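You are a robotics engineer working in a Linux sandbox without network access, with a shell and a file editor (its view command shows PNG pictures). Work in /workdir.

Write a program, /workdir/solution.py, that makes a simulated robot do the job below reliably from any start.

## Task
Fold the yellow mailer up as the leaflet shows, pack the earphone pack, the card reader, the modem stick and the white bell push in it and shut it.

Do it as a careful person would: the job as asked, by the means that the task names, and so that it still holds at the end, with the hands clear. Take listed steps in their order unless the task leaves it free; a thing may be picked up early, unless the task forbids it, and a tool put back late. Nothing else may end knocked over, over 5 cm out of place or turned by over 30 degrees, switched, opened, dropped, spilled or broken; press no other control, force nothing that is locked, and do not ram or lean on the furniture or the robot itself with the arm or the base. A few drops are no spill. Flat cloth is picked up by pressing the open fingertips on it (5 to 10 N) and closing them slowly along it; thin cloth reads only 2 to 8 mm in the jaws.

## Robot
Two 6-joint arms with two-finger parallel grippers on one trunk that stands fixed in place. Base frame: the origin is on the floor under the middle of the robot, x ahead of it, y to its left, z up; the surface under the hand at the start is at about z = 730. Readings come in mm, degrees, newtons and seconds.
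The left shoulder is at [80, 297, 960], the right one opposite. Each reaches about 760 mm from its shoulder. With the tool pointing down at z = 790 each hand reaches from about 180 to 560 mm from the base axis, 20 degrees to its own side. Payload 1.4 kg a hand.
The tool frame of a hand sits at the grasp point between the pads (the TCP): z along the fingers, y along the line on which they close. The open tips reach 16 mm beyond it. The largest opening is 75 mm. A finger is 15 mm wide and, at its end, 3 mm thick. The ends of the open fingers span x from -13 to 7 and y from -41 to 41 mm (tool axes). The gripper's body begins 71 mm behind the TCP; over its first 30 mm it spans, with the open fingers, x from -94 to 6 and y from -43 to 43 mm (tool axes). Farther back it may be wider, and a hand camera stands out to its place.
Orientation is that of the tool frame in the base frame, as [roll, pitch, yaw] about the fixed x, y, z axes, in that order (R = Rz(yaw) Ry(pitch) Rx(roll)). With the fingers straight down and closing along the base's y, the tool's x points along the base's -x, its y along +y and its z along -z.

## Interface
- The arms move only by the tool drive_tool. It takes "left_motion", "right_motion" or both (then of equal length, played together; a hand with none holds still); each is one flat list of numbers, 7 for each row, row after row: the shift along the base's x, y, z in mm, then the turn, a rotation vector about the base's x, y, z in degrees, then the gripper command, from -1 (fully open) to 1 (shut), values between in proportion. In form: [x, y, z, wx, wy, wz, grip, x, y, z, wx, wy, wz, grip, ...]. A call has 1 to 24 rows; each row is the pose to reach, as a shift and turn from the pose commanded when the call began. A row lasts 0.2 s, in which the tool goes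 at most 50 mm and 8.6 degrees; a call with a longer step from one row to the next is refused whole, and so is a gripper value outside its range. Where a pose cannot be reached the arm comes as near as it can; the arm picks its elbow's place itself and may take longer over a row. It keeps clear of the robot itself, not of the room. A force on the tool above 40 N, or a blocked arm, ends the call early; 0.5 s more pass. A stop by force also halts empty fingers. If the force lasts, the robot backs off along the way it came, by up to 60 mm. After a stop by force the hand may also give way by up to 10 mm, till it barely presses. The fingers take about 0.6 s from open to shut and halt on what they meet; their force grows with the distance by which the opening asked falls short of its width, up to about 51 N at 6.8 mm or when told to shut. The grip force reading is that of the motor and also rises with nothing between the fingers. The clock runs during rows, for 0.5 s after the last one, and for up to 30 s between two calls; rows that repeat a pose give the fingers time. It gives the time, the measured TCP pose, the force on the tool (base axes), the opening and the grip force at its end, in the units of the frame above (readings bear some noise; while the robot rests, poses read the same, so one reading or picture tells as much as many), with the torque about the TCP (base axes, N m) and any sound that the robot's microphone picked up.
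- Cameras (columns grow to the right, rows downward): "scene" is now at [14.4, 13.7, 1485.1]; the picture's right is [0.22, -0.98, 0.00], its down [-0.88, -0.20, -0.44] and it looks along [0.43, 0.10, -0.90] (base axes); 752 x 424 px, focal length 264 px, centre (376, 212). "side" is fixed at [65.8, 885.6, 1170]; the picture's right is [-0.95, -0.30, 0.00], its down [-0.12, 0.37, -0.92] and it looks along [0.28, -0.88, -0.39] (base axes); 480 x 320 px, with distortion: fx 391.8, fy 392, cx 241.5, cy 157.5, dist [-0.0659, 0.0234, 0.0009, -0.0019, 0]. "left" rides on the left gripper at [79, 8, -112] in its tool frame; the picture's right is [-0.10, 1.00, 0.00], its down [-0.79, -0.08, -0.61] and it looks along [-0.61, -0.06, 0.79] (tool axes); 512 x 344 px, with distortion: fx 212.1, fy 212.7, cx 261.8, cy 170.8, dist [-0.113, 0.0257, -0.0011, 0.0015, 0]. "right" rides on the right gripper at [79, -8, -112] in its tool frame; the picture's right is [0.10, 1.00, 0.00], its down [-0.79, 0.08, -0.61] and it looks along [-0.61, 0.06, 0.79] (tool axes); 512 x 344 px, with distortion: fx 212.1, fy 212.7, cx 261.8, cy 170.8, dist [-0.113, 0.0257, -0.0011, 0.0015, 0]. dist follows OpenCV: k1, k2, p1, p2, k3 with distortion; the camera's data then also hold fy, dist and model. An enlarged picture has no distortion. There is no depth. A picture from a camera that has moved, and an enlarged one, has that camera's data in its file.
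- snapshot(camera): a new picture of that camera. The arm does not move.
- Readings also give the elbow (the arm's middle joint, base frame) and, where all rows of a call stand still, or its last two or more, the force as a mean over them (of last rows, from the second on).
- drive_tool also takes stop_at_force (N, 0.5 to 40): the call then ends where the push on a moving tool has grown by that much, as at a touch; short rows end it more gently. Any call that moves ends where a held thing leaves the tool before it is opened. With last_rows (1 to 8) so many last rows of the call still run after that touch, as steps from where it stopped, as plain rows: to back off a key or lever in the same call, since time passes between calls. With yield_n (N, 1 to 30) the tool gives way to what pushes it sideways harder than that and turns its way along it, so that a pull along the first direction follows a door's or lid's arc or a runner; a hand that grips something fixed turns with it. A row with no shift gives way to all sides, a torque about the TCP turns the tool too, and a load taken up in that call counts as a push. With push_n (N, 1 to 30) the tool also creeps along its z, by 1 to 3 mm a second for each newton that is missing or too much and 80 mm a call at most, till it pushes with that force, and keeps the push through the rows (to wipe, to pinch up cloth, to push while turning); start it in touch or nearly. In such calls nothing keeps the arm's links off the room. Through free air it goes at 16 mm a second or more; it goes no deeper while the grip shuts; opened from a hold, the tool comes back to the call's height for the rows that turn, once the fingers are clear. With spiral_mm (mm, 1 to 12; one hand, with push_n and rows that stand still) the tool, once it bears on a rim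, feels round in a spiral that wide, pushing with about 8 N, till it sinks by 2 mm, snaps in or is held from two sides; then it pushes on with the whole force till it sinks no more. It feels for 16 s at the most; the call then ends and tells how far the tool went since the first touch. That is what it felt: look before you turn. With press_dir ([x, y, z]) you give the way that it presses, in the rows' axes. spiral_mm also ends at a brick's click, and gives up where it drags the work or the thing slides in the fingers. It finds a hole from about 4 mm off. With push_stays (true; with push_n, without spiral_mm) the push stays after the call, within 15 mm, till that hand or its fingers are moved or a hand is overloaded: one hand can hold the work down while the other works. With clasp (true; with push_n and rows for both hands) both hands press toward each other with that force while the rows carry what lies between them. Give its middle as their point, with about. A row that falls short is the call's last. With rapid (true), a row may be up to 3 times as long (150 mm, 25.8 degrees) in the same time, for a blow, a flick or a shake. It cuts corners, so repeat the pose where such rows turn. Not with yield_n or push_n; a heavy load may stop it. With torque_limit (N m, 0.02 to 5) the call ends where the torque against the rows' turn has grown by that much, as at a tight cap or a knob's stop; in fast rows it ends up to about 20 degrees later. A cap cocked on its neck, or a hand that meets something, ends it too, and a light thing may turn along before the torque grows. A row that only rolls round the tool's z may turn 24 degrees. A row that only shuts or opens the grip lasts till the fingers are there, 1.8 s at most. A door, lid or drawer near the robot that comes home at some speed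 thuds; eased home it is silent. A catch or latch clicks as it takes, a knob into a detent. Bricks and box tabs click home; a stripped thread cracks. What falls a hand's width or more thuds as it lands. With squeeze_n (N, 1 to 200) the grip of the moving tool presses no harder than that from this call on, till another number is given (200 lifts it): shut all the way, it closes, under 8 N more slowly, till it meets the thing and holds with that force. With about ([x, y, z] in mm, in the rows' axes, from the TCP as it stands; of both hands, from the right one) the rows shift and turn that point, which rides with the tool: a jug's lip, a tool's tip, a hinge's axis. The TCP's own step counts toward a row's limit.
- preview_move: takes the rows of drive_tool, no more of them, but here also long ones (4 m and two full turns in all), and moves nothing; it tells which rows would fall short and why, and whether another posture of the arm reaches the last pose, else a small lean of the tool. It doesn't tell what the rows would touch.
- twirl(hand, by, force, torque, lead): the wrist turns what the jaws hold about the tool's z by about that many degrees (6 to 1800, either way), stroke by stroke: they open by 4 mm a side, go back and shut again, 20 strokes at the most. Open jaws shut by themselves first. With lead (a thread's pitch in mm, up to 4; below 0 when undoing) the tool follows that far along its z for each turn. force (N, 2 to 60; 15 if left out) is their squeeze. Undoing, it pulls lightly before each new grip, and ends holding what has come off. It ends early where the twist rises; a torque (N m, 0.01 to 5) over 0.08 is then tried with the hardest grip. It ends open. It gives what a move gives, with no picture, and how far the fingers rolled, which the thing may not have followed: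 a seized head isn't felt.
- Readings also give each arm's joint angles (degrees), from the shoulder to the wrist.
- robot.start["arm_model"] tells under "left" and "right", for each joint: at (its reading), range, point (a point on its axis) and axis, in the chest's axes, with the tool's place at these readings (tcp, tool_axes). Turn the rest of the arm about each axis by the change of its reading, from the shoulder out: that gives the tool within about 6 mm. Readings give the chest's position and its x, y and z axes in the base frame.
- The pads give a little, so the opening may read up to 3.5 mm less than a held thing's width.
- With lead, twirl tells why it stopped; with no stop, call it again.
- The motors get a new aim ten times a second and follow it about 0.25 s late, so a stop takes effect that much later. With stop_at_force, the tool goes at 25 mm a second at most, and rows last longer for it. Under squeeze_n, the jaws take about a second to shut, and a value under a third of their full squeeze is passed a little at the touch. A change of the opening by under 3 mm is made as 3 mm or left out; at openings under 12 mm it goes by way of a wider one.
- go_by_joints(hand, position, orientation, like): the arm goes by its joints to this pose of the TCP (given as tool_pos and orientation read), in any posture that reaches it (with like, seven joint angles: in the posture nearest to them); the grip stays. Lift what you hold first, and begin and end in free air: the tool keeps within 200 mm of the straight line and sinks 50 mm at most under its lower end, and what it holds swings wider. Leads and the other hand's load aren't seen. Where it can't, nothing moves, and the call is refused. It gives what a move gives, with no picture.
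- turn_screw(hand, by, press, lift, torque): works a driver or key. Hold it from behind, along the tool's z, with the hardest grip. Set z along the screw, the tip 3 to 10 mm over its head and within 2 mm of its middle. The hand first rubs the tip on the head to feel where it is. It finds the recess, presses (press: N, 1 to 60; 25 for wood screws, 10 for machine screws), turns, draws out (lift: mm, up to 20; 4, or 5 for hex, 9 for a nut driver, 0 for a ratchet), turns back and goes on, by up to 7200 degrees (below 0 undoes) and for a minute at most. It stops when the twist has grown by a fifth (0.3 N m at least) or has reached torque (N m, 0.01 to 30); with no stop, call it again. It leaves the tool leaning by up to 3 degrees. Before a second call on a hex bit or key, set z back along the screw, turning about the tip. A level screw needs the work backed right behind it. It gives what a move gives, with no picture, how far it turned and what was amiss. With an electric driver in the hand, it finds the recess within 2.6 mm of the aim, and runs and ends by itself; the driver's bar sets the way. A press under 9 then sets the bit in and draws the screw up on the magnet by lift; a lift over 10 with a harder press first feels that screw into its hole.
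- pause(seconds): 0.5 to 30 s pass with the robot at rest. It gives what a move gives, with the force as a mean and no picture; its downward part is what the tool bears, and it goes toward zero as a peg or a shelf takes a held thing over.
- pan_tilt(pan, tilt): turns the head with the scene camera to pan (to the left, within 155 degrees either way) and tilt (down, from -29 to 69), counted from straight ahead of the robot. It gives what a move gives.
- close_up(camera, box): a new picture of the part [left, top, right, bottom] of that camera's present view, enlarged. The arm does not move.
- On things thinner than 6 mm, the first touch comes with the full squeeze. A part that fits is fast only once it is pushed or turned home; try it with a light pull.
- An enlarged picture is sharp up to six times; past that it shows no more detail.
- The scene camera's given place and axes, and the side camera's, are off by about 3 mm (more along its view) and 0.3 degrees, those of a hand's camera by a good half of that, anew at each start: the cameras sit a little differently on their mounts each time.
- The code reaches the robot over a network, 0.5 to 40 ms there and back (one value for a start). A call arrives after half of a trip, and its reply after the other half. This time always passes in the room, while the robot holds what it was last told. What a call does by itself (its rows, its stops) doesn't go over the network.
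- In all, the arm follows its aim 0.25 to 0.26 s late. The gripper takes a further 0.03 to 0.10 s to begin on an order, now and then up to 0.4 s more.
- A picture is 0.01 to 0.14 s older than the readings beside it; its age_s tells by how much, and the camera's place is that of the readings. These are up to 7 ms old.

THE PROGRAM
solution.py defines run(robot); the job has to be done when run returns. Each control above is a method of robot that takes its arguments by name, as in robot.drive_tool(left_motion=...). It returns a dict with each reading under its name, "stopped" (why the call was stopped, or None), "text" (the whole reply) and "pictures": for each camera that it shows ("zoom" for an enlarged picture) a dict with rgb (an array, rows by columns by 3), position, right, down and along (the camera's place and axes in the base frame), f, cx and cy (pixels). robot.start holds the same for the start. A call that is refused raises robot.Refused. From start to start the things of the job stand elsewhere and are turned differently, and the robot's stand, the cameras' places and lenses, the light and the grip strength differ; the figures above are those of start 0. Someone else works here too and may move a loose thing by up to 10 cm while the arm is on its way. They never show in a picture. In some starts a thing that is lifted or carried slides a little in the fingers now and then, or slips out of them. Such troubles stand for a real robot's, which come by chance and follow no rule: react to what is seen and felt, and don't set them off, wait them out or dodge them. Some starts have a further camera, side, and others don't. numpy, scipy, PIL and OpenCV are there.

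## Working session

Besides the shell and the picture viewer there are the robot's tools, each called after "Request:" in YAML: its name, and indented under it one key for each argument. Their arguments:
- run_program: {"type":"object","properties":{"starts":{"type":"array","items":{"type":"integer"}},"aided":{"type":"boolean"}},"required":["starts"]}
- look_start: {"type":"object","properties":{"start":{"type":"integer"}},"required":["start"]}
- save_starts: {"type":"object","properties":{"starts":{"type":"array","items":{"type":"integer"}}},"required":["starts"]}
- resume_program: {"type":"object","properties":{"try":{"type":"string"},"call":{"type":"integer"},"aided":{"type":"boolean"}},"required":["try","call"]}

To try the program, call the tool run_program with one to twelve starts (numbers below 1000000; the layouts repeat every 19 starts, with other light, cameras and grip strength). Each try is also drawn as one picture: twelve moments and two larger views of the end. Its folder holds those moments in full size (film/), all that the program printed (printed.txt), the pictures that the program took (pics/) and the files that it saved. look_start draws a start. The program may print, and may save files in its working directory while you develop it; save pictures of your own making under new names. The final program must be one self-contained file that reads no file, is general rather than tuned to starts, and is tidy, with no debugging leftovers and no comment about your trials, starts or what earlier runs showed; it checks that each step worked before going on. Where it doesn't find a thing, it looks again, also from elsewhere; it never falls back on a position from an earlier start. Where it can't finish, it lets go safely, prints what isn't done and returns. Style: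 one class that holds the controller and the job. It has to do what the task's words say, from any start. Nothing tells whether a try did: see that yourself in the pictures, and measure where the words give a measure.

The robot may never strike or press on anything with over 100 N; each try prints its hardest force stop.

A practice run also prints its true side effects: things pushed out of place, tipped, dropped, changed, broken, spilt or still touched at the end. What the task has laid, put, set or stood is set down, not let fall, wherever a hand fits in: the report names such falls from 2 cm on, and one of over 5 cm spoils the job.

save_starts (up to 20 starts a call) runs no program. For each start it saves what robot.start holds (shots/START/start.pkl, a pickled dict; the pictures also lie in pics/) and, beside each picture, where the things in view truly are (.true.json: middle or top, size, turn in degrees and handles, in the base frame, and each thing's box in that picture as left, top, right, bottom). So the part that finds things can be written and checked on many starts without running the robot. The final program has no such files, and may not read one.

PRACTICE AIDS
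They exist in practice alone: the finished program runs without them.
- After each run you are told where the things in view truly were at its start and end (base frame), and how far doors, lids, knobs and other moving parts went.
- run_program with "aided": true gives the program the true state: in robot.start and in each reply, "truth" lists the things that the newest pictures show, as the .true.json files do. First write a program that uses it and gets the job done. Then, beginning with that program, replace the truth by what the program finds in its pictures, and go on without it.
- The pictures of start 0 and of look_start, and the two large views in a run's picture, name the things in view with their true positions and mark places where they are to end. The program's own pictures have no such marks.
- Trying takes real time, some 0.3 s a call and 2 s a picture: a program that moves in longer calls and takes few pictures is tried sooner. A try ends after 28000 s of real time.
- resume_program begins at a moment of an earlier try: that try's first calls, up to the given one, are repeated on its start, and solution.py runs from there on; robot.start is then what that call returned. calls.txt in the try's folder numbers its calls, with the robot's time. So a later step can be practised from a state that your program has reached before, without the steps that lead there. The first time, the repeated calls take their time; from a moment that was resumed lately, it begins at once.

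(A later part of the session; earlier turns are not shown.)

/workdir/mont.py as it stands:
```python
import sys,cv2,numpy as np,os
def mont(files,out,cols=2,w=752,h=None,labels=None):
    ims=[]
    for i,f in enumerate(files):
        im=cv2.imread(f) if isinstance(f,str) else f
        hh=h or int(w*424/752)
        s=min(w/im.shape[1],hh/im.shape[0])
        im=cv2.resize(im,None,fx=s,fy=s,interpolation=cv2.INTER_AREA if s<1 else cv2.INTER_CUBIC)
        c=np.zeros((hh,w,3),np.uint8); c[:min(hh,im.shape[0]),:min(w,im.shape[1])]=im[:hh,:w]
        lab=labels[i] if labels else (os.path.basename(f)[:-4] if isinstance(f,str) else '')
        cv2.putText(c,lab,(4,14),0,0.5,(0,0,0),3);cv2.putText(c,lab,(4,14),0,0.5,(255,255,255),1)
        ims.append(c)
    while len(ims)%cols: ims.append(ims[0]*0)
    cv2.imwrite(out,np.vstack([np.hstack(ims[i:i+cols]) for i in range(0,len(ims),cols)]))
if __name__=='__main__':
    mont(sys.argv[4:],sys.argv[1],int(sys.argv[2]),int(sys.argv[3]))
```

```bash
cd /workdir && cat src/2_vision.py src/3_job.py
```

```text
    # ------------------------------------------------------------------ seeing

    @staticmethod
    def with_colours(picture):
        picture = {key: np.array(value) if isinstance(value, list) else value for key, value in picture.items()}
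        smooth = cv2.GaussianBlur(picture['rgb'].astype(np.float32), (0, 0), 0.7)
        yellow = (smooth[..., 0] + smooth[..., 1]) / 2 - smooth[..., 2]
        return {**picture, 'smooth': smooth, 'yellow': yellow, 'chroma': yellow / (smooth.mean(2) + 12), 'value': smooth.max(2)}

    def snapshot(self, camera):
        return self.with_colours(self.call('snapshot', camera=camera)['pictures'][camera])

    def enlarged(self, points):
        """A close picture from the head of the part of the table that holds these points."""
        pixels = project(self.scene, points)
        size = np.array(self.scene['rgb'].shape[1::-1])
        half = size * min(0.5, np.max(np.ptp(pixels, axis=0) / 2 / size))
        middle = np.clip((pixels.min(0) + pixels.max(0)) / 2, half, size - half)
        box = np.r_[middle - half, middle + half].round().astype(int).tolist()
        picture = self.with_colours(self.call('close_up', camera='scene', box=box)['pictures']['zoom'])
        return displaced(picture, self.scene_error, picture['position'])

    @staticmethod
    def from_above(picture, layer, xs, ys, height):
        grid = np.stack([*np.meshgrid(xs, ys, indexing='ij'), np.full((len(xs), len(ys)), TABLE + height)], -1)
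        return sample(picture[layer], project(picture, grid))

    def find_blank(self, picture):
        """The flat blank's rough pose, by matching its shape with what is yellow."""
        cell, half = 5.0, 66
        xs, ys = np.arange(-250, 1000, cell), np.arange(-700, 700, cell)
        chroma, value = (np.nan_to_num(self.from_above(picture, layer, xs, ys, CARD)) for layer in ('chroma', 'value'))
        seen = np.where((chroma > 0.42) & (value > 90), 1, np.where(value > 70, -1, -0.2)).astype(np.float32)
        found = []
        for yaw in range(-90, 91, 3):
            shape = np.zeros((2 * half + 1,) * 2, np.uint8)
            for panel in PANELS.values():
                corners = panel.outline @ rz(yaw)[:2, :2].T / cell + half
                cv2.fillPoly(shape, [(corners[:, ::-1] * 16).astype(np.int32)], 1, shift=4)
            template = 2 * shape.astype(np.float32) - cv2.dilate(shape, np.ones((9, 9), np.uint8))
            _, score, _, (column, row) = cv2.minMaxLoc(cv2.matchTemplate(seen, template, cv2.TM_CCORR))
            found.append((score / shape.sum(), xs[row + half], ys[column + half], yaw))
        score, *pose = max(found)
        return np.array(pose) if score > 0.5 else None

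    @staticmethod
    def yellow_edges(picture, pixels, normals, reach):
        """How far along each normal the yellow ends, and whether it does."""
        steps = np.arange(-reach - 3, reach + 3.01, 0.5)
        lines = pixels[:, None] + steps[None, :, None] * normals[:, None]
        yellow, chroma, value = (sample(picture[layer], lines) for layer in ('yellow', 'chroma', 'value'))
        slope, steps = np.nan_to_num(yellow[:, 5:-7] - yellow[:, 7:-5]), steps[6:-6]
        border = (chroma[:, :-12] > 0.42) & (chroma[:, 12:] < 0.25) & (value[:, 12:] > 0.35 * value[:, :-12])
        score = np.where(border, slope, 0) * np.exp(-0.5 * (steps / (reach + 1)) ** 2)
        best, rows = score.argmax(1), np.arange(len(pixels))
        found = (score[rows, best] > 8) & (best > 0) & (best < len(steps) - 1)
        best = np.clip(best, 1, len(steps) - 2)
        before, peak, after = (slope[rows, best + k] for k in (-1, 0, 1))
        fine = np.clip((before - after) / 2 / np.minimum(before - 2 * peak + after, -1e-6), -1, 1)
        return steps[best] + fine / 2, found

    def fit_flat(self, picture, model, spread, reaches):
        """Fit the flat blank's edge. model(x) gives the camera and the pose; returns x, its information, the points met."""
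        edge = blank_rim(5)
        points, outward = np.c_[edge[:, :2], np.full(len(edge), CARD)], np.c_[edge[:, 2:], np.zeros(len(edge))]

        def pixels(x, shift=0):
            camera, pose = model(x)
            return project(camera, (points + shift) @ rz(pose[2]).T + [pose[0], pose[1], TABLE])

        x, prior = np.zeros(len(spread)), np.diag(np.array(spread, float) ** -2)
        for reach in reaches:
            at = pixels(x)
            normals = (pixels(x, np.cross([0, 0, 1], outward)) - at)[:, ::-1] * [1, -1]
            normals *= (np.sign(np.sum((pixels(x, outward) - at) * normals, 1)) / np.linalg.norm(normals, axis=1))[:, None]
            gaps, found = self.yellow_edges(picture, at, normals, reach)
            jacobian = np.stack([np.sum((pixels(x + 0.05 * e) - at) * normals, 1) / 0.05 for e in np.eye(len(x))], 1)[found]
            gaps, step = gaps[found], np.zeros(len(x))
            for _ in range(6):
                weights = 1 / (1 + ((gaps - jacobian @ step) / (0.2 * reach + 0.2)) ** 2) / (0.25 * reach + 0.5) ** 2
                information = jacobian.T @ (jacobian * weights[:, None]) + prior
                step = np.linalg.solve(information, jacobian.T @ (weights * gaps) - prior @ x)
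            x = x + step
        return x, information, int(np.sum(np.abs(gaps - jacobian @ step) < 1))

    def survey(self):
        """Find the flat blank and make it the mark that the head camera is trued by."""
        for pan, tilt in ((0, 62), (15, 55), (-15, 55)):
            self.call('pan_tilt', pan=pan, tilt=tilt)
            self.scene, self.scene_error = self.snapshot('scene'), np.zeros(6)
            rough = self.find_blank(self.scene)
            if rough is None:
                continue
            edge = blank_rim(20)
            picture = self.enlarged(np.c_[edge[:, :2] + 30 * edge[:, 2:], np.zeros(len(edge))] @ rz(rough[2]).T
                                    + [rough[0], rough[1], TABLE])
            x, _, met = self.fit_flat(picture, lambda x: (displaced(picture, x[3:], picture['position']), rough + x[:3]),
                                      [30, 30, 10, 3, 3, 4, 0.4, 0.4, 0.4], (16, 10, 6, 4, 2, 2))
            if met > 120:
                self.pose, self.scene_error = rough + x[:3], x[3:]
                return
        raise Unfinished('the mailer was not found')

    def calibrate(self):
        """Learn from the hand cameras' views of the flat blank where the hands really are."""
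        views = [((330, 50, 60), (-90, 0, 35)), ((400, 90, 60), (0, 10, 30)), ((440, 70, 90), (-70, 10, 20)),
                 ((350, 60, 70), (-30, -10, 0)), ((300, 230, 70), (-50, 0, 10)), ((380, 200, 70), (-15, 45, 30)),
                 ((470, 220, 80), (-100, -10, 25)), ((290, 210, 90), (-5, 12, 0))]
        seen = {hand: [] for hand in HANDS}
        middle = np.array([0, self.pose[1] / 2, 0])
        for index in range(len(views)):
            self.move({hand: self.aim(hand, *views[(index + 4 * (hand == RIGHT)) % len(views)], FULL, pose=middle)
                       for hand in HANDS}, speed=2, wait=1)
            for hand in HANDS:
                picture, joints, place = self.snapshot(hand), self.read_joints(hand), self.read_tool(hand)[0]
                errors = arm_errors(hand, joints)
                guess = errors @ self.arm[hand]
                x, information, met = self.fit_flat(picture, lambda x: (displaced(picture, guess + x, place), self.pose),
                                                    [15] * 3 + [5] * 3, (30, 20, 12, 8, 5, 3, 2, 2))
                self.note('view', hand, index, guess + x, x, met)
                if met > 50:
                    noise = 0.3 * np.linalg.inv(information) + np.diag([1.0] * 3 + [0.25] * 3) ** 2
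                    seen[hand].append((errors, guess + x, np.linalg.inv(noise)))
                    self.arm[hand] = self.fit_arm(seen[hand])
        for hand in HANDS:
            if len(seen[hand]) < 4:
                raise Unfinished(f'the {hand} hand camera does not show the mailer')

    @staticmethod
    def fit_arm(views):
        weights = np.ones(len(views))
        for _ in range(5):
            normal = sum(k * a.T @ w @ a for k, (a, y, w) in zip(weights, views)) + np.diag(ARM_PRIOR ** -2.0)
            fit = np.linalg.solve(normal, sum(k * a.T @ w @ y for k, (a, y, w) in zip(weights, views)))
            weights = [1 / (1 + (y - a @ fit) @ w @ (y - a @ fit) / 30) for a, y, w in views]
        return fit

    # ------------------------------------------------------------------ holding and sliding

    def raised(self, aim, height):
        return aim._replace(point=aim.point + [0, 0, height], force=np.zeros(3))

    def backed_off(self, aim, distance):
        return aim._replace(point=aim.point - distance * aim.rotation[:, 2], force=np.zeros(3))

    def above(self, aim, distance):
        """Backed off along the fingers, but no nearer to the robot's own body."""
        way = np.maximum(-distance * aim.rotation[:, 2], [0, -np.inf, 0])
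        return aim._replace(point=aim.point + way, force=np.zeros(3))

    def standing_on(self, aim):
        """The aim raised so that the lowest corner of the fingertips, not their middle, comes to its height."""
        return self.raised(aim, 6.5 * abs(aim.rotation[2, 0]) + (aim.opening / 2 + 3) * abs(aim.rotation[2, 1]))

    def press(self, aims, push):
        """Come down gently on the card and press it onto the table."""
        self.move({hand: [self.above(aim, 110), self.above(aim, 30), self.raised(aim, 10)]
                   for hand, aim in aims.items()}, speed=2)
        self.move({hand: self.raised(aim, -2) for hand, aim in aims.items()}, speed=0.2)
        return self.move({hand: aim._replace(force=-push * Z) for hand, aim in aims.items()}, speed=0.6)

    def hold(self, hand, x, y, angles, opening, push=18):
        return self.press({hand: self.standing_on(self.aim(hand, (x, y, CARD), angles, opening))}, push)

    def let_go(self, *hands):
        aims = {hand: self.aims[hand] for hand in hands}
        self.move({hand: [aim._replace(force=aim.force * part) for part in (0.5, 0.2)]
                   + [self.raised(aim, 6), self.above(aim, 30), self.above(aim, 110)] for hand, aim in aims.items()})

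    def park(self, *hands):
        self.move({hand: self.parked(hand) for hand in hands}, speed=2)
        for hand in self.adrift.intersection(hands):
            self.rest_exactly(hand)

    def slide(self, pose, rows=(-92, -35, 0, 35, 92)):
        """Drag the mailer over the table to a pose, under a fingertip of each hand."""
        start, push = self.pose, 6

        def spot(hand, part, ahead):
            x, y, yaw = start + part * (pose - start)
            return rz(yaw) @ [ahead, 124 * SIDE[hand], CARD] + [x, y, 0]

        def aims(part):
            return {hand: self.standing_on(self.aim(hand, spot(hand, part, ahead) * [1, SIDE[hand], 1], (-90, 0, 25),
                                                    pose=np.zeros(3))) for hand in HANDS}

        ahead = min(rows, key=lambda x: max(abs(spot(hand, part, x)[0] - 380) for hand in HANDS for part in (0, 1)))
        length = np.linalg.norm((pose - start) * [1, 1, np.radians(124)])
        stages = [aims(part) for part in np.linspace(0, 1.15 + 4 / length, 5)]
        self.press(stages[0], push)
        paths = {hand: [] for hand in HANDS}
        for before, after in zip(stages, stages[1:]):
            for hand in HANDS:
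                way = after[hand].point - before[hand].point
                force = push * (0.9 * way / max(np.linalg.norm(way), 1) - Z)
                paths[hand] += [before[hand]._replace(force=force), after[hand]._replace(force=force)]
        self.move(paths, speed=0.5)
        self.let_go(*HANDS)
        self.pose = np.array(pose, float)

    # ------------------------------------------------------------------ folding

    def pry(self, hand, fold, radius, yaw, finger, pushes=(11, 13, 15, 11), top=40, follow=0.7, out=10, lean=0):
        """Lift a flap off the table by the grip of a pad on its edge, until its crease keeps it a little raised."""
        def aim(angle, out=0, push=0, lift=0):
            point, _, inward = on_flap(fold, angle, radius)
            axis = np.cross(fold.outward, fold.up)
            normal = rot(axis * angle) @ rz(yaw) @ (finger * Y)
            return self.aim(hand, point + out * normal, (yaw, finger * 4, lean), 65, finger, lift * inward - push * normal,
                            tilt=rot(axis * angle * follow))

        def both(aims):
            return {hand: aims, OTHER[hand]: [holder._replace(force=holder.force - 0.7 * aim.force * [1, 1, 0]) for aim in aims]}

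        def caught():
            return np.linalg.norm(self.tip(hand, finger) - fold.point) > radius - 16

        holder = self.aims[OTHER[hand]]
        self.move({hand: self.raised(aim(0, out), 100)}, speed=2)
        for push in pushes:
            self.move({hand: self.raised(aim(0, out), 12)}, speed=2)
            self.move(both([aim(0, out), aim(0, out, 0, -3), aim(0, 0, 6, -4), aim(0, 0, push, -8)]), speed=0.35, wait=1)
            self.st(hand, 'pushed %d' % push, finger)
            self.move(both([aim(0, 0, push, -2), aim(1, 0, push, 0), aim(5, 0, push, 1), aim(12, 0, push, 1.5)]), speed=0.17)
            self.st(hand, 'lift', finger)
            if caught():
                self.move(both([aim(angle, 0, push, 1.5) for angle in np.linspace(20, top, 3)]), speed=0.22)
                self.st(hand, 'up', finger)
            if caught():
                self.move(both([aim(top - 8, 0, 0.8 * push), aim(top - 18, 0, 0.5 * push), aim(top - 24, 0, 1),
                                aim(top - 26, out + 4)]), speed=0.5)
                self.st(hand, 'off', finger)
                return True
            self.move(both([self.raised(aim(13, out), 20)]))
        return False

    def arc(self, hand, fold, keys, opening=0, finger=0, push=0.0):
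        """Aims that take a fingertip round a crease. keys: (fold angle, radius, hand angles)."""
        path = []
        for (low, near, first), (high, far, last) in zip(keys, keys[1:]):
            for part in np.linspace(0, 1, int(np.ceil(abs(high - low) / 15)) + 1)[bool(path):]:
                angle = low + part * (high - low)
                point, _, inward = on_flap(fold, angle, near + part * (far - near))
                force = push * (angle - keys[0][0]) / (keys[-1][0] - keys[0][0]) * inward
                path.append(between(*[self.aim(hand, point, turn, opening, finger, force) for turn in (first, last)], part))
        return path

    def crease(self, hand, path, back, tag='', seconds=6):
        """Fold a flap right over, keep it there until the crease has set, and let it come back gently."""
        self.move({hand: [self.backed_off(path[0], 110), self.backed_off(path[0], 40)]}, speed=2)
        self.move({hand: path}, speed=0.8)
        self.st(hand, 'over ' + tag)
        self.call('pause', seconds=seconds)
        self.st(hand, 'held')
        self.move({hand: [aim._replace(force=np.zeros(3)) for aim in path[:-back - 2:-1]]}, speed=0.8)
        self.move({hand: self.backed_off(self.aims[hand], 100)}, speed=1.5)
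        self.st(hand, 'left')

    def wall_fold(self, end, y):
        return Fold(np.array([61.5 * end, y, CARD / 2]), end * X, Z)

    def ear_fold(self, end, wall, height):
        point, _, inward = on_flap(self.wall_fold(end, 95.3), wall, height, -CARD / 2)
        return Fold(point, Y, inward)

    def start_walls(self, hand):
        """Swing the base up by its front edge to start the back crease, then set it down with the front wall upright."""
        lean, back = 20, Fold(np.array([61.5, 80, CARD / 2]), -X, Z)

        def hook(angle, tilt, depth, push, out=0):
            point, along, inward = on_flap(back, angle, 185.8 + out)
            aim = self.aim(hand, point, (-90, -tilt, lean), 45, -1, push * (inward / 2 - along))
            return self.backed_off(aim, -depth)._replace(force=aim.force)

        def pinch(base, wall, opening=0, push=0, pose=None):
            hinge = on_flap(back, base, 123, -CARD / 2)[0] - 16 * Y
            return self.aim(hand, on_flap(Fold(hinge, -X, Z), wall, 34, -CARD / 2)[0], (-90, wall - 90, lean), opening,
                            force=(0, 0, -push), pose=pose)

        self.hold(OTHER[hand], 110, 25, (-90, 12, 35), 0, 19)
        self.st(OTHER[hand], 'hold')
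        if not self.pry(hand, back, 185.8, -90, -1):
            raise Unfinished('the front edge did not come up')
        self.move({hand: [hook(12, 16, 16, 0, 15), hook(6, 16, 16, 0, 15), hook(6, 16, 16, 0), hook(7, 16, 16, 3)]}, speed=0.7)
        self.st(hand, 'hook', -1)
        self.move({hand: [hook(angle, 16 - angle / 8, 16 + angle / 7, 3 * min(1, (90 - angle) / 30))
                          for angle in (15, 27, 40, 55, 70, 85)]})
        self.st(hand, 'swung', -1)
        self.move({hand: pinch(85, 85, 20)})
        self.move({hand: pinch(85, 85)}, wait=3)
        self.let_go(OTHER[hand])
        self.park(OTHER[hand])
        self.st(hand, 'alone')
        self.move({hand: [pinch(base, 90, 0, 2) for base in (70, 55, 40, 25, 12, 0)]})
        self.st(hand, 'down')
        start, self.pose = self.pose, WORK_POSE.copy()
        self.move({hand: [pinch(0, 90, pose=start + part * (self.pose - start)) for part in (0.25, 0.5, 0.75, 1)]}, speed=0.8)
        self.st(hand, 'carried')
        self.move({hand: [pinch(0, wall, 0, 4) for wall in (100, 116)]}, wait=5)
        self.st(hand, 'tilted')
        self.move({hand: [pinch(0, wall, 0, 2) for wall in (90, 64)]})
        self.move({hand: pinch(0, 64, 30)}, wait=2)
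        self.move({hand: self.backed_off(self.aims[hand], 70)})
        self.park(hand)
```

```bash
cd /workdir && cat dev/h.py mk.sh o.sh lib.py; for f in x6 x7 x9 y2 y4 z0; do echo "### $f"; cat dev/$f.py; done
```

```text
# ======================= dev harness =======================
import pickle,builtins,time,traceback,base64
np.set_printoptions(precision=1,suppress=True,linewidth=200)
RESUME=None
class Dev(MailerJob):
    KEEP=('pose','angles','scene_error','arm','aims','ordered','joints','slack')
    MORE=('off','A','adrift')
    def __init__(s,robot):
        s.out=open('out.txt','w');s.n=0;s.log=[];s.marks={};s.T=robot.start.get('truth');s.t0=time.time()
        super().__init__(robot)
        if RESUME:
            d=pickle.loads(base64.b64decode(RESUME));s.n=d.pop('n');d['aims']={h:Aim(*a) for h,a in d['aims'].items()};s.__dict__.update(d)
            s.scene=s.with_colours({**d['scene'],'rgb':np.zeros((424,752,3),np.uint8)})
    def p(s,*a): builtins.print(s.n,*a,file=s.out,flush=True)
    def note(s,*a): s.log.append(dict(n=s.n,kind='note',a=a))
    def state(s):
        d={k:pickle.loads(pickle.dumps(getattr(s,k))) for k in s.KEEP+getattr(s,'MORE',()) if k!='aims' and hasattr(s,k)}
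        d['aims']={h:tuple(a) for h,a in s.aims.items()};d['n']=s.n
        d['scene']=s.scene and {k:v for k,v in s.scene.items() if np.ndim(v)<2};return d
    def mark(s,name): s.marks[name]=s.state();s.p('==',name,'t=%.0f'%s.now['clock'],s.tru())
    def call(s,control,**a):
        r=super().call(control,**a);s.n+=1
        if r.get('truth'):s.T=r['truth'];s.truth()
        s.log.append(dict(n=s.n,kind=control,camera=a.get('camera'),now={k:v for k,v in s.now.items() if k not in('pictures','text','truth','arm_model')},truth=r.get('truth'),pose=s.pose.copy(),angles=dict(s.angles),scene_error=s.scene_error.copy(),arm=dict(s.arm)))
        bad=[r[k] for k in r if 'out of reach' in k]
        if r.get('stopped') or bad:
            s.p('STOP',r['stopped'],str(bad)[:200])
            if getattr(s,'strict',True):raise Unfinished('stop')
        if r.get('heard'):s.p('HEARD',r['heard'])
        return r
    def truth(s):
        A=s.__dict__.setdefault('A',{});M=None;s.fresh=set()
        for t in s.T or []:
            if t['name']=='yellow mailer':M=t
            elif 'now' in t:k=t['name'][14:].replace('wall top','top').replace(' wall','').replace('lid wing','wing').replace('tuck ','');A[k]=t['now'];s.fresh.add(k)
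        return M,A
    def tru(s):
        M,A=s.truth()
        o=f"M{[int(c) for c in M['centre']]},{M['yaw']+90:.0f},t{M.get('tilt',0):.0f} " if M else ''
        return o+' '.join(''.join(w[0] for w in k.split()[:-1])+k.split()[-1][:2]+'=%.0f'%v for k,v in sorted(A.items()) if abs(v)>.7 and k in s.fresh and not any(w in k for w in getattr(s,'mute',())))
    def st(s,h,tag='',f=0):
        if getattr(s,'peek',0):s.snapshot(h)
        s.p(tag,h[0],s.tip(h,f),'F',(rz(-s.pose[2])@s.now[h+'_contact_force']*[1,SIDE[h],1]).round().astype(int),'o%.0f'%s.now[h+'_opening'],s.tru())
    def cheat(s):
        s.over((60,0,50),330);M,A=s.truth()
        if not hasattr(s,'off'):s.off=s.pose-[*M['centre'][:2],M['yaw']+90]
        if M:s.pose=np.array([*M['centre'][:2],M['yaw']+90])+s.off
        s.angles.update(A);s.fresh=set(A);s.p('look',s.pose,' '.join('%s=%.0f'%kv for kv in sorted(A.items()) if abs(kv[1])>.7))
    def W(s,pt): return rz(s.pose[2])@np.array(pt,float)+[*s.pose[:2],TABLE]
    def over(s,pt=(30,0,50),w=260): return s.enlarged(s.W(pt)+np.array([[0,w,0],[0,-w,0]]))
    def sidecam(s,pt=(0,0,60),w=200):
        if not hasattr(s,'sc'):s.sc=s.snapshot('side')
        c=project(s.sc,s.W(pt));a=w*s.sc['f']/((s.W(pt)-s.sc['position'])@s.sc['along']);h=np.array([a,a*2/3]);c=np.clip(c,h,[480,320]-h)
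        s.call('close_up',camera='side',box=np.r_[c-h,c+h].round().astype(int).tolist())
    def save(s): pickle.dump(dict(log=s.log,marks=s.marks),open('log.pkl','wb'))
def goto(s,pose):
    for k in range(3):
        if np.abs((pose-s.pose)*[1,.3,2]).max()<6:break
        s.slide(np.array(pose,float));s.park(*HANDS);s.cheat()
def run(robot):
    s=Dev(robot)
    try: experiment(s)
    except Unfinished as e: s.p('UNFINISHED',e)
    except Exception: s.p(traceback.format_exc()[-900:])
    s.p('end t=%.0f real=%.0f'%(s.now['clock'],time.time()-s.t0));s.save()
def tipcam(s,h,f,w=22):
    if not hasattr(s,'hc'):s.hc={}
    if h not in s.hc:s.hc[h]=(s.snapshot(h),s.read_tool(h))
    pic,(p,R)=s.hc[h];c=project(pic,p+R@[0,SIDE[h]*f*s.now[h+'_opening']/2,14])
    s.call('close_up',camera=h,box=np.r_[c-[w*1.5,w],c+[w*1.5,w]].round().astype(int).tolist())

def begin(s):
    s.park(*HANDS);[s.rest_exactly(h) for h in HANDS];s.survey();s.calibrate();s.park(*HANDS);s.cheat();s.mark('cal')
def place(s):
    side=1 if s.pose[2]<0 else -1;far=s.pose[0]+297*cos(s.pose[2])+72*abs(sin(s.pose[2]));roomy=far>660
    goto(s,np.array([360 if roomy else 329,20*side,-side*np.clip(abs(s.pose[2]),15 if roomy else 35,35)]));s.mark('slid')
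    return (LEFT,RIGHT) if side>0 else (RIGHT,LEFT)
def steps(s,h,path,n=2,f=0,speed=.8,tag=''):
    for i in range(0,len(path),n):
        ok=s.move({h:path[i:i+n]},speed=speed);s.st(h,tag+str(i+n-1),f)
        if not ok:raise Unfinished('stop')
def preview(s,h,aims):
    keep=(s.joints[h].copy(),s.slack[h].copy());p,R=s.ordered[h];rows=[]
    for a in aims:
        at,to=s.order(h,a);rows+=[float(v) for v in(*(at-p),*rotvec(to@R.T),1-2*a.opening/FULL)]
    s.joints[h],s.slack[h]=keep
    return s.robot.preview_move(**{h+'_motion':rows})['text']
#!/bin/bash
# mk.sh EXPERIMENT [RUN MARK]
cd /workdir; cat src/*.py dev/h.py dev/$1.py > solution.py
if [ -n "$2" ]; then python3 - $2 $3 <<'P'
import sys,glob,pickle,base64
d=glob.glob('/workdir/runs/'+sys.argv[1]+'*')[0];m=pickle.load(open(d+'/log.pkl','rb'))['marks'][sys.argv[2]]
open('/workdir/solution.py','a').write('RESUME=%r\n'%base64.b64encode(pickle.dumps(m)));print(d.split('/')[-1],m['n'])
P
fi
python3 -c "import solution"
#!/bin/bash
for d in $(ls -d /workdir/runs/* | tail -${1:-1}); do echo "# $(basename $d)"; cat $d/out.txt; done
import glob,os,sys,json,pickle
exec(''.join(open(f).read() for f in sorted(glob.glob('/workdir/src/*.py'))))
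np.set_printoptions(precision=1,suppress=True,linewidth=200)
from mont import mont
def load(f):
    f=f[:-4] if f.endswith('.png') else f
    p=json.load(open(f+'.json'));p['rgb']=cv2.imread(f+'.png')[:,:,::-1].copy();return MailerJob.with_colours(p)
def rundir(k): return sorted(glob.glob('/workdir/runs/*'))[-1] if k=='-' else glob.glob('/workdir/runs/'+k+'*')[0]
def runlog(k):
    d=rundir(k);L=pickle.load(open(d+'/log.pkl','rb'))['log']
    fs=[f for f in sorted(glob.glob(d+'/pics/*.png')) if not os.path.basename(f).startswith('000')]
    for e in L:
        f=[f for f in fs if int(os.path.basename(f).split('_')[0])==e['n']]
        if f and e['kind'] in('snapshot','close_up'):e['file']=f[0]
    return L
class Fake:
    def __init__(s,k=6): s.start=pickle.load(open(f'/workdir/shots/{k}/start.pkl','rb'))
### x6
def experiment(s):
    begin(s);L,R=place(s)
    s.start_walls(L);s.cheat();s.mark('started')
    s.hold(R,20,60,(-90,0,35),0,18);s.st(R,'hold')
    s.crease(L,s.arc(L,s.wall_fold(-1,50),[(32,60,(-90,-12,20)),(60,50,(-90,-12,20)),(146,48,(-90,-5,20))],35,-1,6),5,'front')
    s.let_go(R);s.park(*HANDS);s.cheat();s.mark('front')
    s.hold(R,0,195,(-90,0,35),75,20);s.st(R,'hold')
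    s.crease(L,s.arc(L,s.wall_fold(1,104),[(24,184,(-90,2,45)),(40,160,(-90,4,45)),(90,150,(-90,4,40)),(146,150,(-90,5,40))],40,1,1.5),5,'back')
    s.park(L);s.cheat();s.mark('back')
### x7
def ears(s,L,dbg=False):
    p=s.arc(L,s.ear_fold(-1,s.angles['front'],27),[(-25,48,(-90,0,50)),(20,52,(-90,0,50)),(60,52,(-90,0,45)),(100,46,(-90,0,30)),(148,42,(-90,5,15))],0,0,2)
    if dbg:
        s.move({L:[s.backed_off(p[0],110),s.backed_off(p[0],40)]},speed=2);steps(s,L,p,2)
        s.call('pause',seconds=6);s.move({L:[a._replace(force=np.zeros(3)) for a in p[:-6:-1]]},speed=.8);s.move({L:s.backed_off(s.aims[L],100)},speed=1.5)
    else: s.crease(L,p,4,'fear')
    s.crease(L,s.arc(L,s.ear_fold(1,s.angles['back'],40),[(-25,45,(-90,-10,60)),(40,45,(-90,-15,55)),(155,42,(-90,-20,10))],0,0,2),4,'bear')
    s.park(L);s.cheat()
def experiment(s):
    L,R=LEFT,RIGHT
    ears(s,L,True);s.let_go(R);s.park(R);s.cheat();s.mark('ears1')
    s.hold(L,0,195,(-90,0,35),75,20);ears(s,R);s.let_go(L);s.park(L);s.cheat();s.mark('ears2')
### x9
SIDEF=Fold(np.array([0,98.2,1.5]),Y,Z)
def under(s,L,ang,r,o,a=58):
    k=np.clip((ang-20)/60,0,1)
    return s.aim(L,on_flap(SIDEF,ang,r,3)[0]+(8+12*k)*X,(0,a,28+12*k),o,-1)
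def rolling(s,L,beta):
    r=np.interp(beta,[45,120],[51,46]);up=np.array([20,95-r*sin(beta)+1.5*cos(beta),66+r*cos(beta)+1.5*sin(beta)]);lo=np.array([20,100,min(48,up[2])]);d=lo-up
    return s.aim(L,up,(0,np.degrees(np.arctan2(-d[2],d[1])),40),np.linalg.norm(d),-1,(0,-3.5*max(cos(beta),0),-3*sin(beta)))
def grip(s,R,base,wall,o=0,push=0):
    hinge=on_flap(Fold(np.array([61.5,45,1.5]),-X,Z),base,123,-1.5)[0]
    return s.aim(R,on_flap(Fold(hinge,-X,Z),wall,36,-1.5)[0]+base/2*Z,(-90,wall-90,20+base/7),o,force=(0,0,-push))
def take_front(s,R,w):
    g=grip(s,R,0,w,30);s.move({R:[s.above(g,130),s.backed_off(g,50)]},speed=2);s.move({R:g});s.move({R:grip(s,R,0,w)},wait=4)
def leave_front(s,R):
    s.move({R:grip(s,R,0,88)});s.move({R:grip(s,R,0,88,30)},wait=2);s.move({R:s.backed_off(s.aims[R],100)})
def side(s,L,first):
    R=OTHER[L];take_front(s,R,s.angles['front']);y0=s.tip(R)[1]
    s.move({R:[grip(s,R,0,86),grip(s,R,10,92),grip(s,R,20,100)]},speed=.7);s.st(R,'lifted');s.mute=('ear',)
    s.move({L:[s.raised(under(s,L,8,155,0),80),under(s,L,8,155,0)]},speed=1.5)
    s.move({L:under(s,L,11,117,0)});s.st(L,'under')
    s.move({L:[under(s,L,15,116,0),under(s,L,20,114,0)],R:[grip(s,R,10,92),grip(s,R,2,89)]},speed=.7)
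    s.move({R:[grip(s,R,0,89),grip(s,R,0,90,0,10)]},speed=.2);s.st(R,'down')
    s.pose=s.pose+rz(s.pose[2])@[0,SIDE[R]*(s.tip(R)[1]-y0),0];s.p(s.pose,y0);s.move({R:grip(s,R,0,90,0,10)})
    s.move({L:[under(s,L,*k) for k in [(40,112,10),(60,110,35,60),(80,111,60,64),(92,112,70,64)]]},speed=.8)
    for bb in((30,45),(60,75,90)):
        P=[rolling(s,L,b) for b in bb];h=grip(s,R,0,90,0,12);s.move({L:P,R:[h._replace(force=h.force-.8*a.force*[1,1,0]) for a in P]},speed=.5);s.st(L,'b%d'%bb[-1],-1)
    s.mark('b90')
    if s.tip(L,-1)[1]>65:raise Unfinished('roll')
    finish(s,L,first)
def finish(s,L,first):
    R=OTHER[L]
    if first:
        leave_front(s,R)
        p=s.arc(R,s.wall_fold(1,104),[(56,150,(-90,4,40)),(93,150,(-90,4,40))],40,1,0.5)
        via=s.backed_off(p[0],110)._replace(point=s.aims[R].point+[0,SIDE[R]*110,90])
        s.move({R:[via,s.backed_off(p[0],110)]},speed=2);s.move({R:p},speed=.8);s.st(R,'back',1)
    s.move({L:[rolling(s,L,b) for b in range(105,171,13)]},speed=.4);s.st(L,'b170',1)
    seat=lambda o,f,z=20:s.aim(L,(20,95,z),(0,0,40),o,0,(0,0,-f))
    if first:
        s.move({L:seat(0,5)},wait=6,squeeze_n=14);s.st(L,'clamp')
        s.move({R:[p[-2],s.backed_off(p[-2],110),via]},speed=1.5);s.st(L,'left back');s.mark('clamped')
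        take_front(s,R,82);s.move({R:grip(s,R,0,92,0,8)},speed=.4,wait=3);s.st(L,'front')
    s.move({L:seat(0,0)},wait=6,squeeze_n=200);s.st(L,'squeezed0');s.mark('sq0');s.move({L:seat(14,0)},wait=2);s.move({L:seat(14,15,12)},speed=.3,wait=5);s.st(L,'press')
    s.move({L:seat(0,15,12)},wait=6);s.st(L,'squeezed')
    s.move({L:seat(0,0,25)},wait=2);s.move({L:seat(40,0,25)},wait=3);s.st(L,'open')
    s.move({L:s.above(s.aims[L],120)});leave_front(s,R)
    s.park(*HANDS);s.cheat();s.mark('side%d'%(2-first))
def experiment(s):
    s.peek=1;side(s,LEFT,True)
### y2
SIDEF=Fold(np.array([0,98.2,1.5]),Y,Z)
def under(s,L,ang,r,o,a=58):
    k=np.clip((ang-20)/60,0,1)
    return s.aim(L,on_flap(SIDEF,ang,r,3)[0]+(8+7*k)*X,(0,a,28+7*k),o,-1)
def rolling(s,L,beta,drag=2):
    r=np.interp(beta,[45,180],[42,52]);t=min(beta,90)
    al=np.array([0,-sin(beta),cos(beta)]);n=np.array([0,cos(beta),sin(beta)])
    up=np.array([15,98.2-6.8*sin(t),64.8+6.8*cos(t)])+r*al+1.5*n;lo=np.array([15,100,min(48,up[2])]);d=lo-up
    return s.aim(L,up,(0,np.degrees(np.arctan2(-d[2],d[1])),35),np.linalg.norm(d),-1,np.array([0,-3.5*max(cos(beta),0),-3*sin(beta)-drag*(beta>100)]))
def experiment(s):
    s.peek=1;s.mute=('ear','wing');H,L=LEFT,RIGHT
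    s.pose=np.array([357,-1,0.])+s.off
    a=s.aims[L];s.move({L:a._replace(force=0*Z)});s.move({L:a._replace(force=0*Z,opening=30)},wait=2);s.move({L:s.backed_off(s.aims[L],100)})
    t0=s.tip(H)
    seat=lambda z,f=(0,0,0),a=0:s.aim(H,t0+z*Z,(0,a,40),0,0,f)
    s.move({H:seat(22,a=4)},speed=.5);s.st(L,'lifted')
    s.move({L:[s.raised(under(s,L,8,155,0),100),under(s,L,8,155,0)]},speed=1.5);s.st(L,'beside')
    s.move({L:under(s,L,11,117,0)});s.st(L,'under')
    s.move({L:[under(s,L,15,116,0),under(s,L,20,114,0)],H:[seat(12,a=2),seat(4)]},speed=.5)
    s.move({H:[seat(0),seat(0,(0,0,-10))]},speed=.2);s.st(H,'down')
    t1=s.tip(H);s.pose=s.pose+rz(s.pose[2])@((t1-t0)*[1,SIDE[H],0]);s.p(s.pose,t0);s.move({H:seat(0,(0,0,-10))})
    s.move({L:[under(s,L,*k) for k in [(40,112,10),(60,110,35,60),(80,111,60,64),(92,112,70,64)]]},speed=.8);s.st(L,'up',-1);s.mark('up')
    for bb in((30,45),(60,75,90),(105,120),(135,150),(160,170),(180,)):
        P=[rolling(s,L,b) for b in bb];h=seat(0,(0,0,-12));s.move({L:P,H:[h._replace(force=h.force-.8*a.force*[1,1,0]) for a in P]},speed=.5);s.st(L,'b%d'%bb[-1],-1)
    s.mark('b180')
    s.move({L:s.aim(L,(15,95,13),(0,0,35),0,0,(0,0,-4))},wait=5);s.st(L,'squeezed')
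    s.move({L:s.aim(L,(15,95,13),(0,0,35),30,0)},wait=3);s.st(L,'open');s.mark('open')
### y4
def experiment(s):
    s.peek=1;s.mute=('ear',);L,H=LEFT,RIGHT;s.strict=False
    s.move({H:s.aim(H,(15,95,20),(0,0,35),0,0,(0,0,-5))},wait=5)
    A=lambda o,f,z=11,b=42:s.aim(L,(25,96,z),(0,0,b),o,0,(0,0,-f))
    s.move({L:A(0,0,22)})
    for f in(4,10,16):
        s.move({L:A(18,0,18)},wait=3)
        s.move({L:A(18,f)},speed=.3,wait=3);s.st(L,'press%d'%f)
        s.move({L:A(0,f)},wait=6);heard=s.now.get('heard');s.st(L,'sq')
        if heard:break
    s.move({h:s.aim(h,(25,95,25),(0,0,30),0) for h in HANDS},wait=2);s.move({h:s.aim(h,(25,95,25),(0,0,30),30) for h in HANDS},wait=3);s.st(L,'open')
    s.move({h:s.aim(h,(0,95,110),(0,0,30),30) for h in HANDS});s.park(*HANDS);s.cheat();s.mark('box')
### z0
def lid_fold(y):return Fold(np.array([61.5,y,64.5]),Z,-X)
def flap_fold(lid,y):return Fold(*on_flap(lid_fold(y),lid,119,-1.5))
def wing_fold(lid,u):
    p,_,i=on_flap(lid_fold(87.7),lid,u,-1.5);return Fold(p,Y,i)
def pinch_front(s,R,push=12,y=20):
    g=s.aim(R,(-61.5,y,37),(-90,0,35),30);s.move({R:[s.above(g,130),s.backed_off(g,50)]},speed=2);s.move({R:g});s.move({R:g._replace(opening=0)},wait=4)
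    s.move({R:g._replace(opening=0,force=-push*Z)},speed=.5)
def unpinch(s,R):
    a=s.aims[R]._replace(force=0*Z);s.move({R:a},speed=.5);s.move({R:a._replace(opening=30)},wait=2);s.move({R:s.above(s.aims[R],100)})
def sweep(s,L,fold,keys,push,opening=0,finger=0,tag=''):
    table=np.array([[k[0],k[1],*k[2]] for k in keys],float)
    def at(ang,lead=(0,0)):
        r,*t=[np.interp(ang,table[:,0],c) for c in table.T[1:]];pt,al,inw=on_flap(fold,ang,r)
        return s.aim(L,pt,t,opening,finger,lead[0]*al+lead[1]*inw),r
    a=at(table[0,0])[0];s.move({L:[s.backed_off(a,110),s.backed_off(a,40)]},speed=2);s.move({L:a})
    lead=np.array([0,push],float);end=table[-1,0];want=table[0,0]+35
    for k in range(25):
        a,r=at(want,lead);s.move({L:a},speed=.7)
        d=s.tip(L,finger)-fold.point;u,v=d@fold.outward,d@fold.up;rm=np.hypot(u,v);ang=np.degrees(np.arctan2(v,u)+1.5/rm)
        if tag and k%2:s.st(L,tag+' %.0f %.0f %s'%(want,ang,lead))
        if ang>end-3:break
        lead=np.clip(lead+.12*np.array([r-rm,r*np.radians(want-ang)]),[-4,0],[4,push+8]);want=min(ang+20,end+2)
    return [at(x)[0] for x in np.linspace(end,end*.5-8,5)]
def unsweep(s,L,back,n=0):
    s.move({L:back},speed=.8);s.move({L:s.backed_off(s.aims[L],100)},speed=1.5)
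def flap_pinch(s,L,f,o,force=(0,0,0),r=22):
    return s.aim(L,on_flap(flap_fold(0,22),f,r,-1.5)[0],(-90,-f,30),o,0,force)
def on_lid(s,L,lid,a,force,u=100,o=75,gap=0):
    return s.aim(L,on_flap(lid_fold(22),lid,u,gap+max(0,(119-u)*sin(-a-lid)))[0],(-90,a,25),o,1,force)
def across(s,L,lid,f,force,r=38,u=100):
    far=on_flap(lid_fold(22),lid,u)[0];near=on_flap(flap_fold(lid,22),f,r)[0];d=far-near
    return s.aim(L,near,(-90,np.degrees(np.arctan2(-d[2],d[0])),25),np.linalg.norm(d),-1,force)
def fold_flap(s,L):
    a=flap_pinch(s,L,0,40);s.move({L:[s.backed_off(a,110),s.backed_off(a,55)]},speed=2);s.move({L:a});s.move({L:flap_pinch(s,L,0,0)},wait=4)
    for f in(0,25,50,72):s.move({L:flap_pinch(s,L,f,0,(2*(f>0),0,-6))},speed=.6);s.st(L,'pf%d'%f)
    s.call('pause',seconds=4);s.move({L:flap_pinch(s,L,38,0)},speed=.6);s.move({L:flap_pinch(s,L,38,30)},wait=2);s.st(L,'open');s.move({L:s.backed_off(s.aims[L],70)})
def tuck(s,L):
    a=on_lid(s,L,0,-30,(0,0,0),gap=12);b=on_lid(s,L,0,0,(0,0,0),gap=12);s.move({L:[s.raised(b,90),s.raised(b,5),a]});s.st(L,"hook",1)
    for lid,a,f in[(0,-30,(-2,0,-3)),(15,-30,(-3,0,-4)),(30,-25,(-3,0,-4)),(42,-5,(-2,0,-4)),(48,22,(-1.5,0,-3))]:
        s.move({L:on_lid(s,L,lid,a,f)},speed=.5);s.st(L,'lid%d'%lid,1)
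    s.mark('lid')
    s.move({L:on_lid(s,L,46,22,(-1.5,0,-3),o=55)},wait=2);s.sidecam((0,0,100),130)
    for lid,f,F in[(45,45,(0,0,-3)),(45,70,(1,0,-4)),(45,95,(1,0,-4)),(48,116,(1,0,-4)),(60,116,(1,0,-4)),(72,116,(1,0,-4))]:
        s.move({L:across(s,L,lid,f,F)},speed=.5);s.st(L,'roll%d,%d'%(lid,f),-1)
    s.sidecam((0,0,80),130);s.mark('tucked')
    s.move({L:on_lid(s,L,76,5,(0,0,-4),o=50)},speed=.5);s.st(L,'open',1)
    s.move({L:[on_lid(s,L,84,10,(0,0,-7),o=50),on_lid(s,L,91,10,(0,0,-12),o=50)]},speed=.4,wait=3);s.st(L,'shut',1)
    s.let_go(L);s.park(*HANDS);s.cheat();s.sidecam((0,0,80),130)
def settle(s,h,aim,finger,target,n=3):
    for k in range(n):
        e=np.array(target)-s.tip(h,finger)
        if np.abs(e).max()<1:break
        aim=aim._replace(point=aim.point+rz(s.pose[2])@(.7*e*[1,SIDE[h],1]));s.move({h:aim},speed=.3)
    return aim
def hold_rim(s,h,x=-5,push=15):
    t=(x,95,71);a=s.aim(h,t,(0,42,10),9,-1);s.move({h:[s.backed_off(a,100),s.backed_off(a,20)]},speed=2);s.move({h:a},speed=.3)
    a=settle(s,h,a,-1,t);s.st(h,'over rim',-1)
    a=s.raised(a,-5);s.move({h:a},speed=.1);s.move({h:a._replace(force=-push*Z)},speed=.3);s.st(h,'on rim',-1)
```

```bash
cd /workdir && cat clr.py t1.py zv.py pv.py; ls runs | tail -15; ls runs/053*/pics | tail -30; df -h /workdir | tail -1
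```

```text
from lib import *
from scipy.spatial import cKDTree
def grid(xs,ys,hs): return np.array([[x,y,16-h] for x in xs for y in ys for h in hs],float)
ls=np.linspace
def parts(o):
    tip=[];root=[]
    for s in(1,-1):
        for h in range(0,63,6):
            (tip if h<=42 else root).append(grid(ls(-7-.75*h,5,2+h//12),[s*o/2,s*(o/2+3+.37*h)],[h]))
        root.append(grid(ls(-90,6,9),s*ls(o/2,o/2+28,3),[68,84]));root.append(grid([-70],s*ls(o/2,o/2+28,3),[62]));root.append(grid(ls(-90,6,9),s*ls(o/2-40,o/2,3),[76]))
    body=[grid(ls(-94,6,9),ls(-43,43,8),[87,102])]+[np.array([[-44+29*cos(a),29*sin(a),16-h] for a in range(0,360,40)]) for h in range(110,220,15)]
    return dict(tip=np.vstack(tip),root=np.vstack(root),body=np.vstack(body),cam=np.vstack([grid([64,94],[-22,0,22],[113,143]),grid(ls(-10,60,6),[0],[135])]))
SPH=np.array([[cos(a)*cos(b),sin(a)*cos(b),sin(b)] for a in range(0,360,45) for b in(-60,-20,20,60)])
J=MailerJob(Fake())
def cloud(h,a):
    p=a.point-a.rotation@[-1,a.shift,16];q=inverse(h,p,a.rotation,np.array([30,30,70,60,90,0.]));at,R,pts,ax=chain(h,q)
    C={k:v@a.rotation.T+p for k,v in parts(a.opening).items()}
    C['arm']=np.vstack([pts[4]+42*SPH]+[pts[3]+t*(pts[2]-pts[3])+38*SPH for t in ls(0,1,7)])
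    return C,q,(np.minimum(q-JOINT_LOW,JOINT_HIGH-q).min() if np.linalg.norm(at-p)<1 else -99)
def dist(name,fr,P):
    R,t=fr[name];L=(P-t)@R;O=PANELS[name].outline;a=O;b=np.roll(O,-1,0);d=L[:,None,:2]-a
    u=np.clip((d*(b-a)).sum(2)/((b-a)**2).sum(1),0,1);e=np.linalg.norm(d-u[...,None]*(b-a),axis=2).min(1)*~inside(O,L[:,:2])
    return np.hypot(e,L[:,2]).min()-1.5
def check(h,a,ang,other=None,touch=(),low=True):
    C,q,m=cloud(h,a);fr=panel_frames(J.pose,ang);o={'jl':m}
    for k,P in C.items():
        for n in PANELS:
            if not(k=='tip' and any(t in n for t in touch)) and (k!='tip' or fr[n][0][2,2]<.999):o[k+'/'+n]=dist(n,fr,P)
        if k!='tip':o[k+'/table']=P[:,2].min()-TABLE
        o[k+'/slab']=np.hypot(np.maximum(P[:,0]-165,0),np.maximum(np.abs(P[:,2]-838)-38,0)).min()-15
    if other is not None:
        D=np.vstack(list(cloud(OTHER[h],other)[0].values()));o['hands']=cKDTree(D).query(np.vstack(list(C.values())))[0].min()-20
    return o
def worst(o,n=3): return ' '.join(f'{k}={v:.0f}' for k,v in sorted(o.items(),key=lambda x:x[1])[:n])
def path(h,items,other=None,touch=()):
    o={}
    for a,ang in items:
        for k,v in check(h,a,ang,other,touch).items():o[k]=min(o.get(k,999),v)
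    return o
def on(name,ang,xy,off=0):
    """point on a panel, in the mailer's frame; off>0 is beyond the outer face"""
    R,t=panel_frames([0,0,0],ang)[name];return R@[*xy,-1.5-off]+t-[0,0,TABLE]
def search(fun,opts,n=6):
    R=[(min(o.values()),x,worst(o)) for x in opts for o in [fun(x)]]
    for r in sorted(R,key=lambda r:-r[0])[:n]:print('  ',r[1],r[2])
import itertools
prod=itertools.product
from clr import *
exec(open('dev/z0.py').read())
A={k:90 for k in PANELS if k not in('base','lid','flap') and 'wing' not in k}
def pf(l,f,b,y,r): return J.aim(LEFT,on_flap(flap_fold(l,y),f,r,-1.5)[0],(-90,-l-f,b))
for pose in((370,0,0),(420,0,0),(460,0,0),(420,-60,0),(420,0,-25),(420,-60,-25)):
 J.pose=np.array(pose,float);o=[]
 for b in(-30,-15,0,15):
  for y in(-40,10):
    fm=max([0]+[f for f in range(60,131,5) if min(check(LEFT,pf(0,f,b,y,25),{**A,'flap':f},None,('flap',)).values())>3])
    lm=max([0]+[l for l in range(10,71,5) if min(check(LEFT,pf(l,65,b,y,25),{**A,'flap':65,'lid':l},None,('flap',)).values())>3])
    o.append((fm,lm,b,y))
 print(pose,sorted(o)[::-1][:4])
import glob,sys
from mont import mont
d=sorted(glob.glob('/workdir/runs/*'))[-1];n=int(sys.argv[1]);fs=sorted(glob.glob(d+'/pics/*zoom.png'))[-n:];mont(fs,'/workdir/v/a.png',min(n,4),400,256)
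import sys,glob,os
from mont import mont
d=sorted(glob.glob('/workdir/runs/*'))[-1] if sys.argv[1]=='-' else glob.glob('/workdir/runs/'+sys.argv[1]+'*')[0]
fs=[f for f in sorted(glob.glob(d+'/pics/*.png')) if not os.path.basename(f).startswith('000')]
if len(sys.argv)>4: fs=eval('fs['+sys.argv[4]+']') if ':' in sys.argv[4] else [fs[int(i)] for i in sys.argv[4].split(',')]
w=int(sys.argv[3]);mont(fs,'/workdir/v/a.png',int(sys.argv[2]),w,int(w*.64));print(d,len(fs))
040_start6
041_start6
042_start6
043_start6
044_start6
045_start6
046_start6
047_start6
048_start6
049_start6
050_start6
051_start6
052_start6
053_start6
054_start6
342_left.json
342_left.png
345_left.json
345_left.png
347_side.json
347_side.png
348_zoom.json
348_zoom.png
350_left.json
350_left.png
352_left.json
352_left.png
354_left.json
354_left.png
356_left.json
356_left.png
358_left.json
358_left.png
360_left.json
360_left.png
361_zoom.json
361_zoom.png
364_left.json
364_left.png
366_left.json
366_left.png
372_zoom.json
372_zoom.png
373_zoom.json
373_zoom.png
/dev/vda        252G  1.7G   80G   2% /
```

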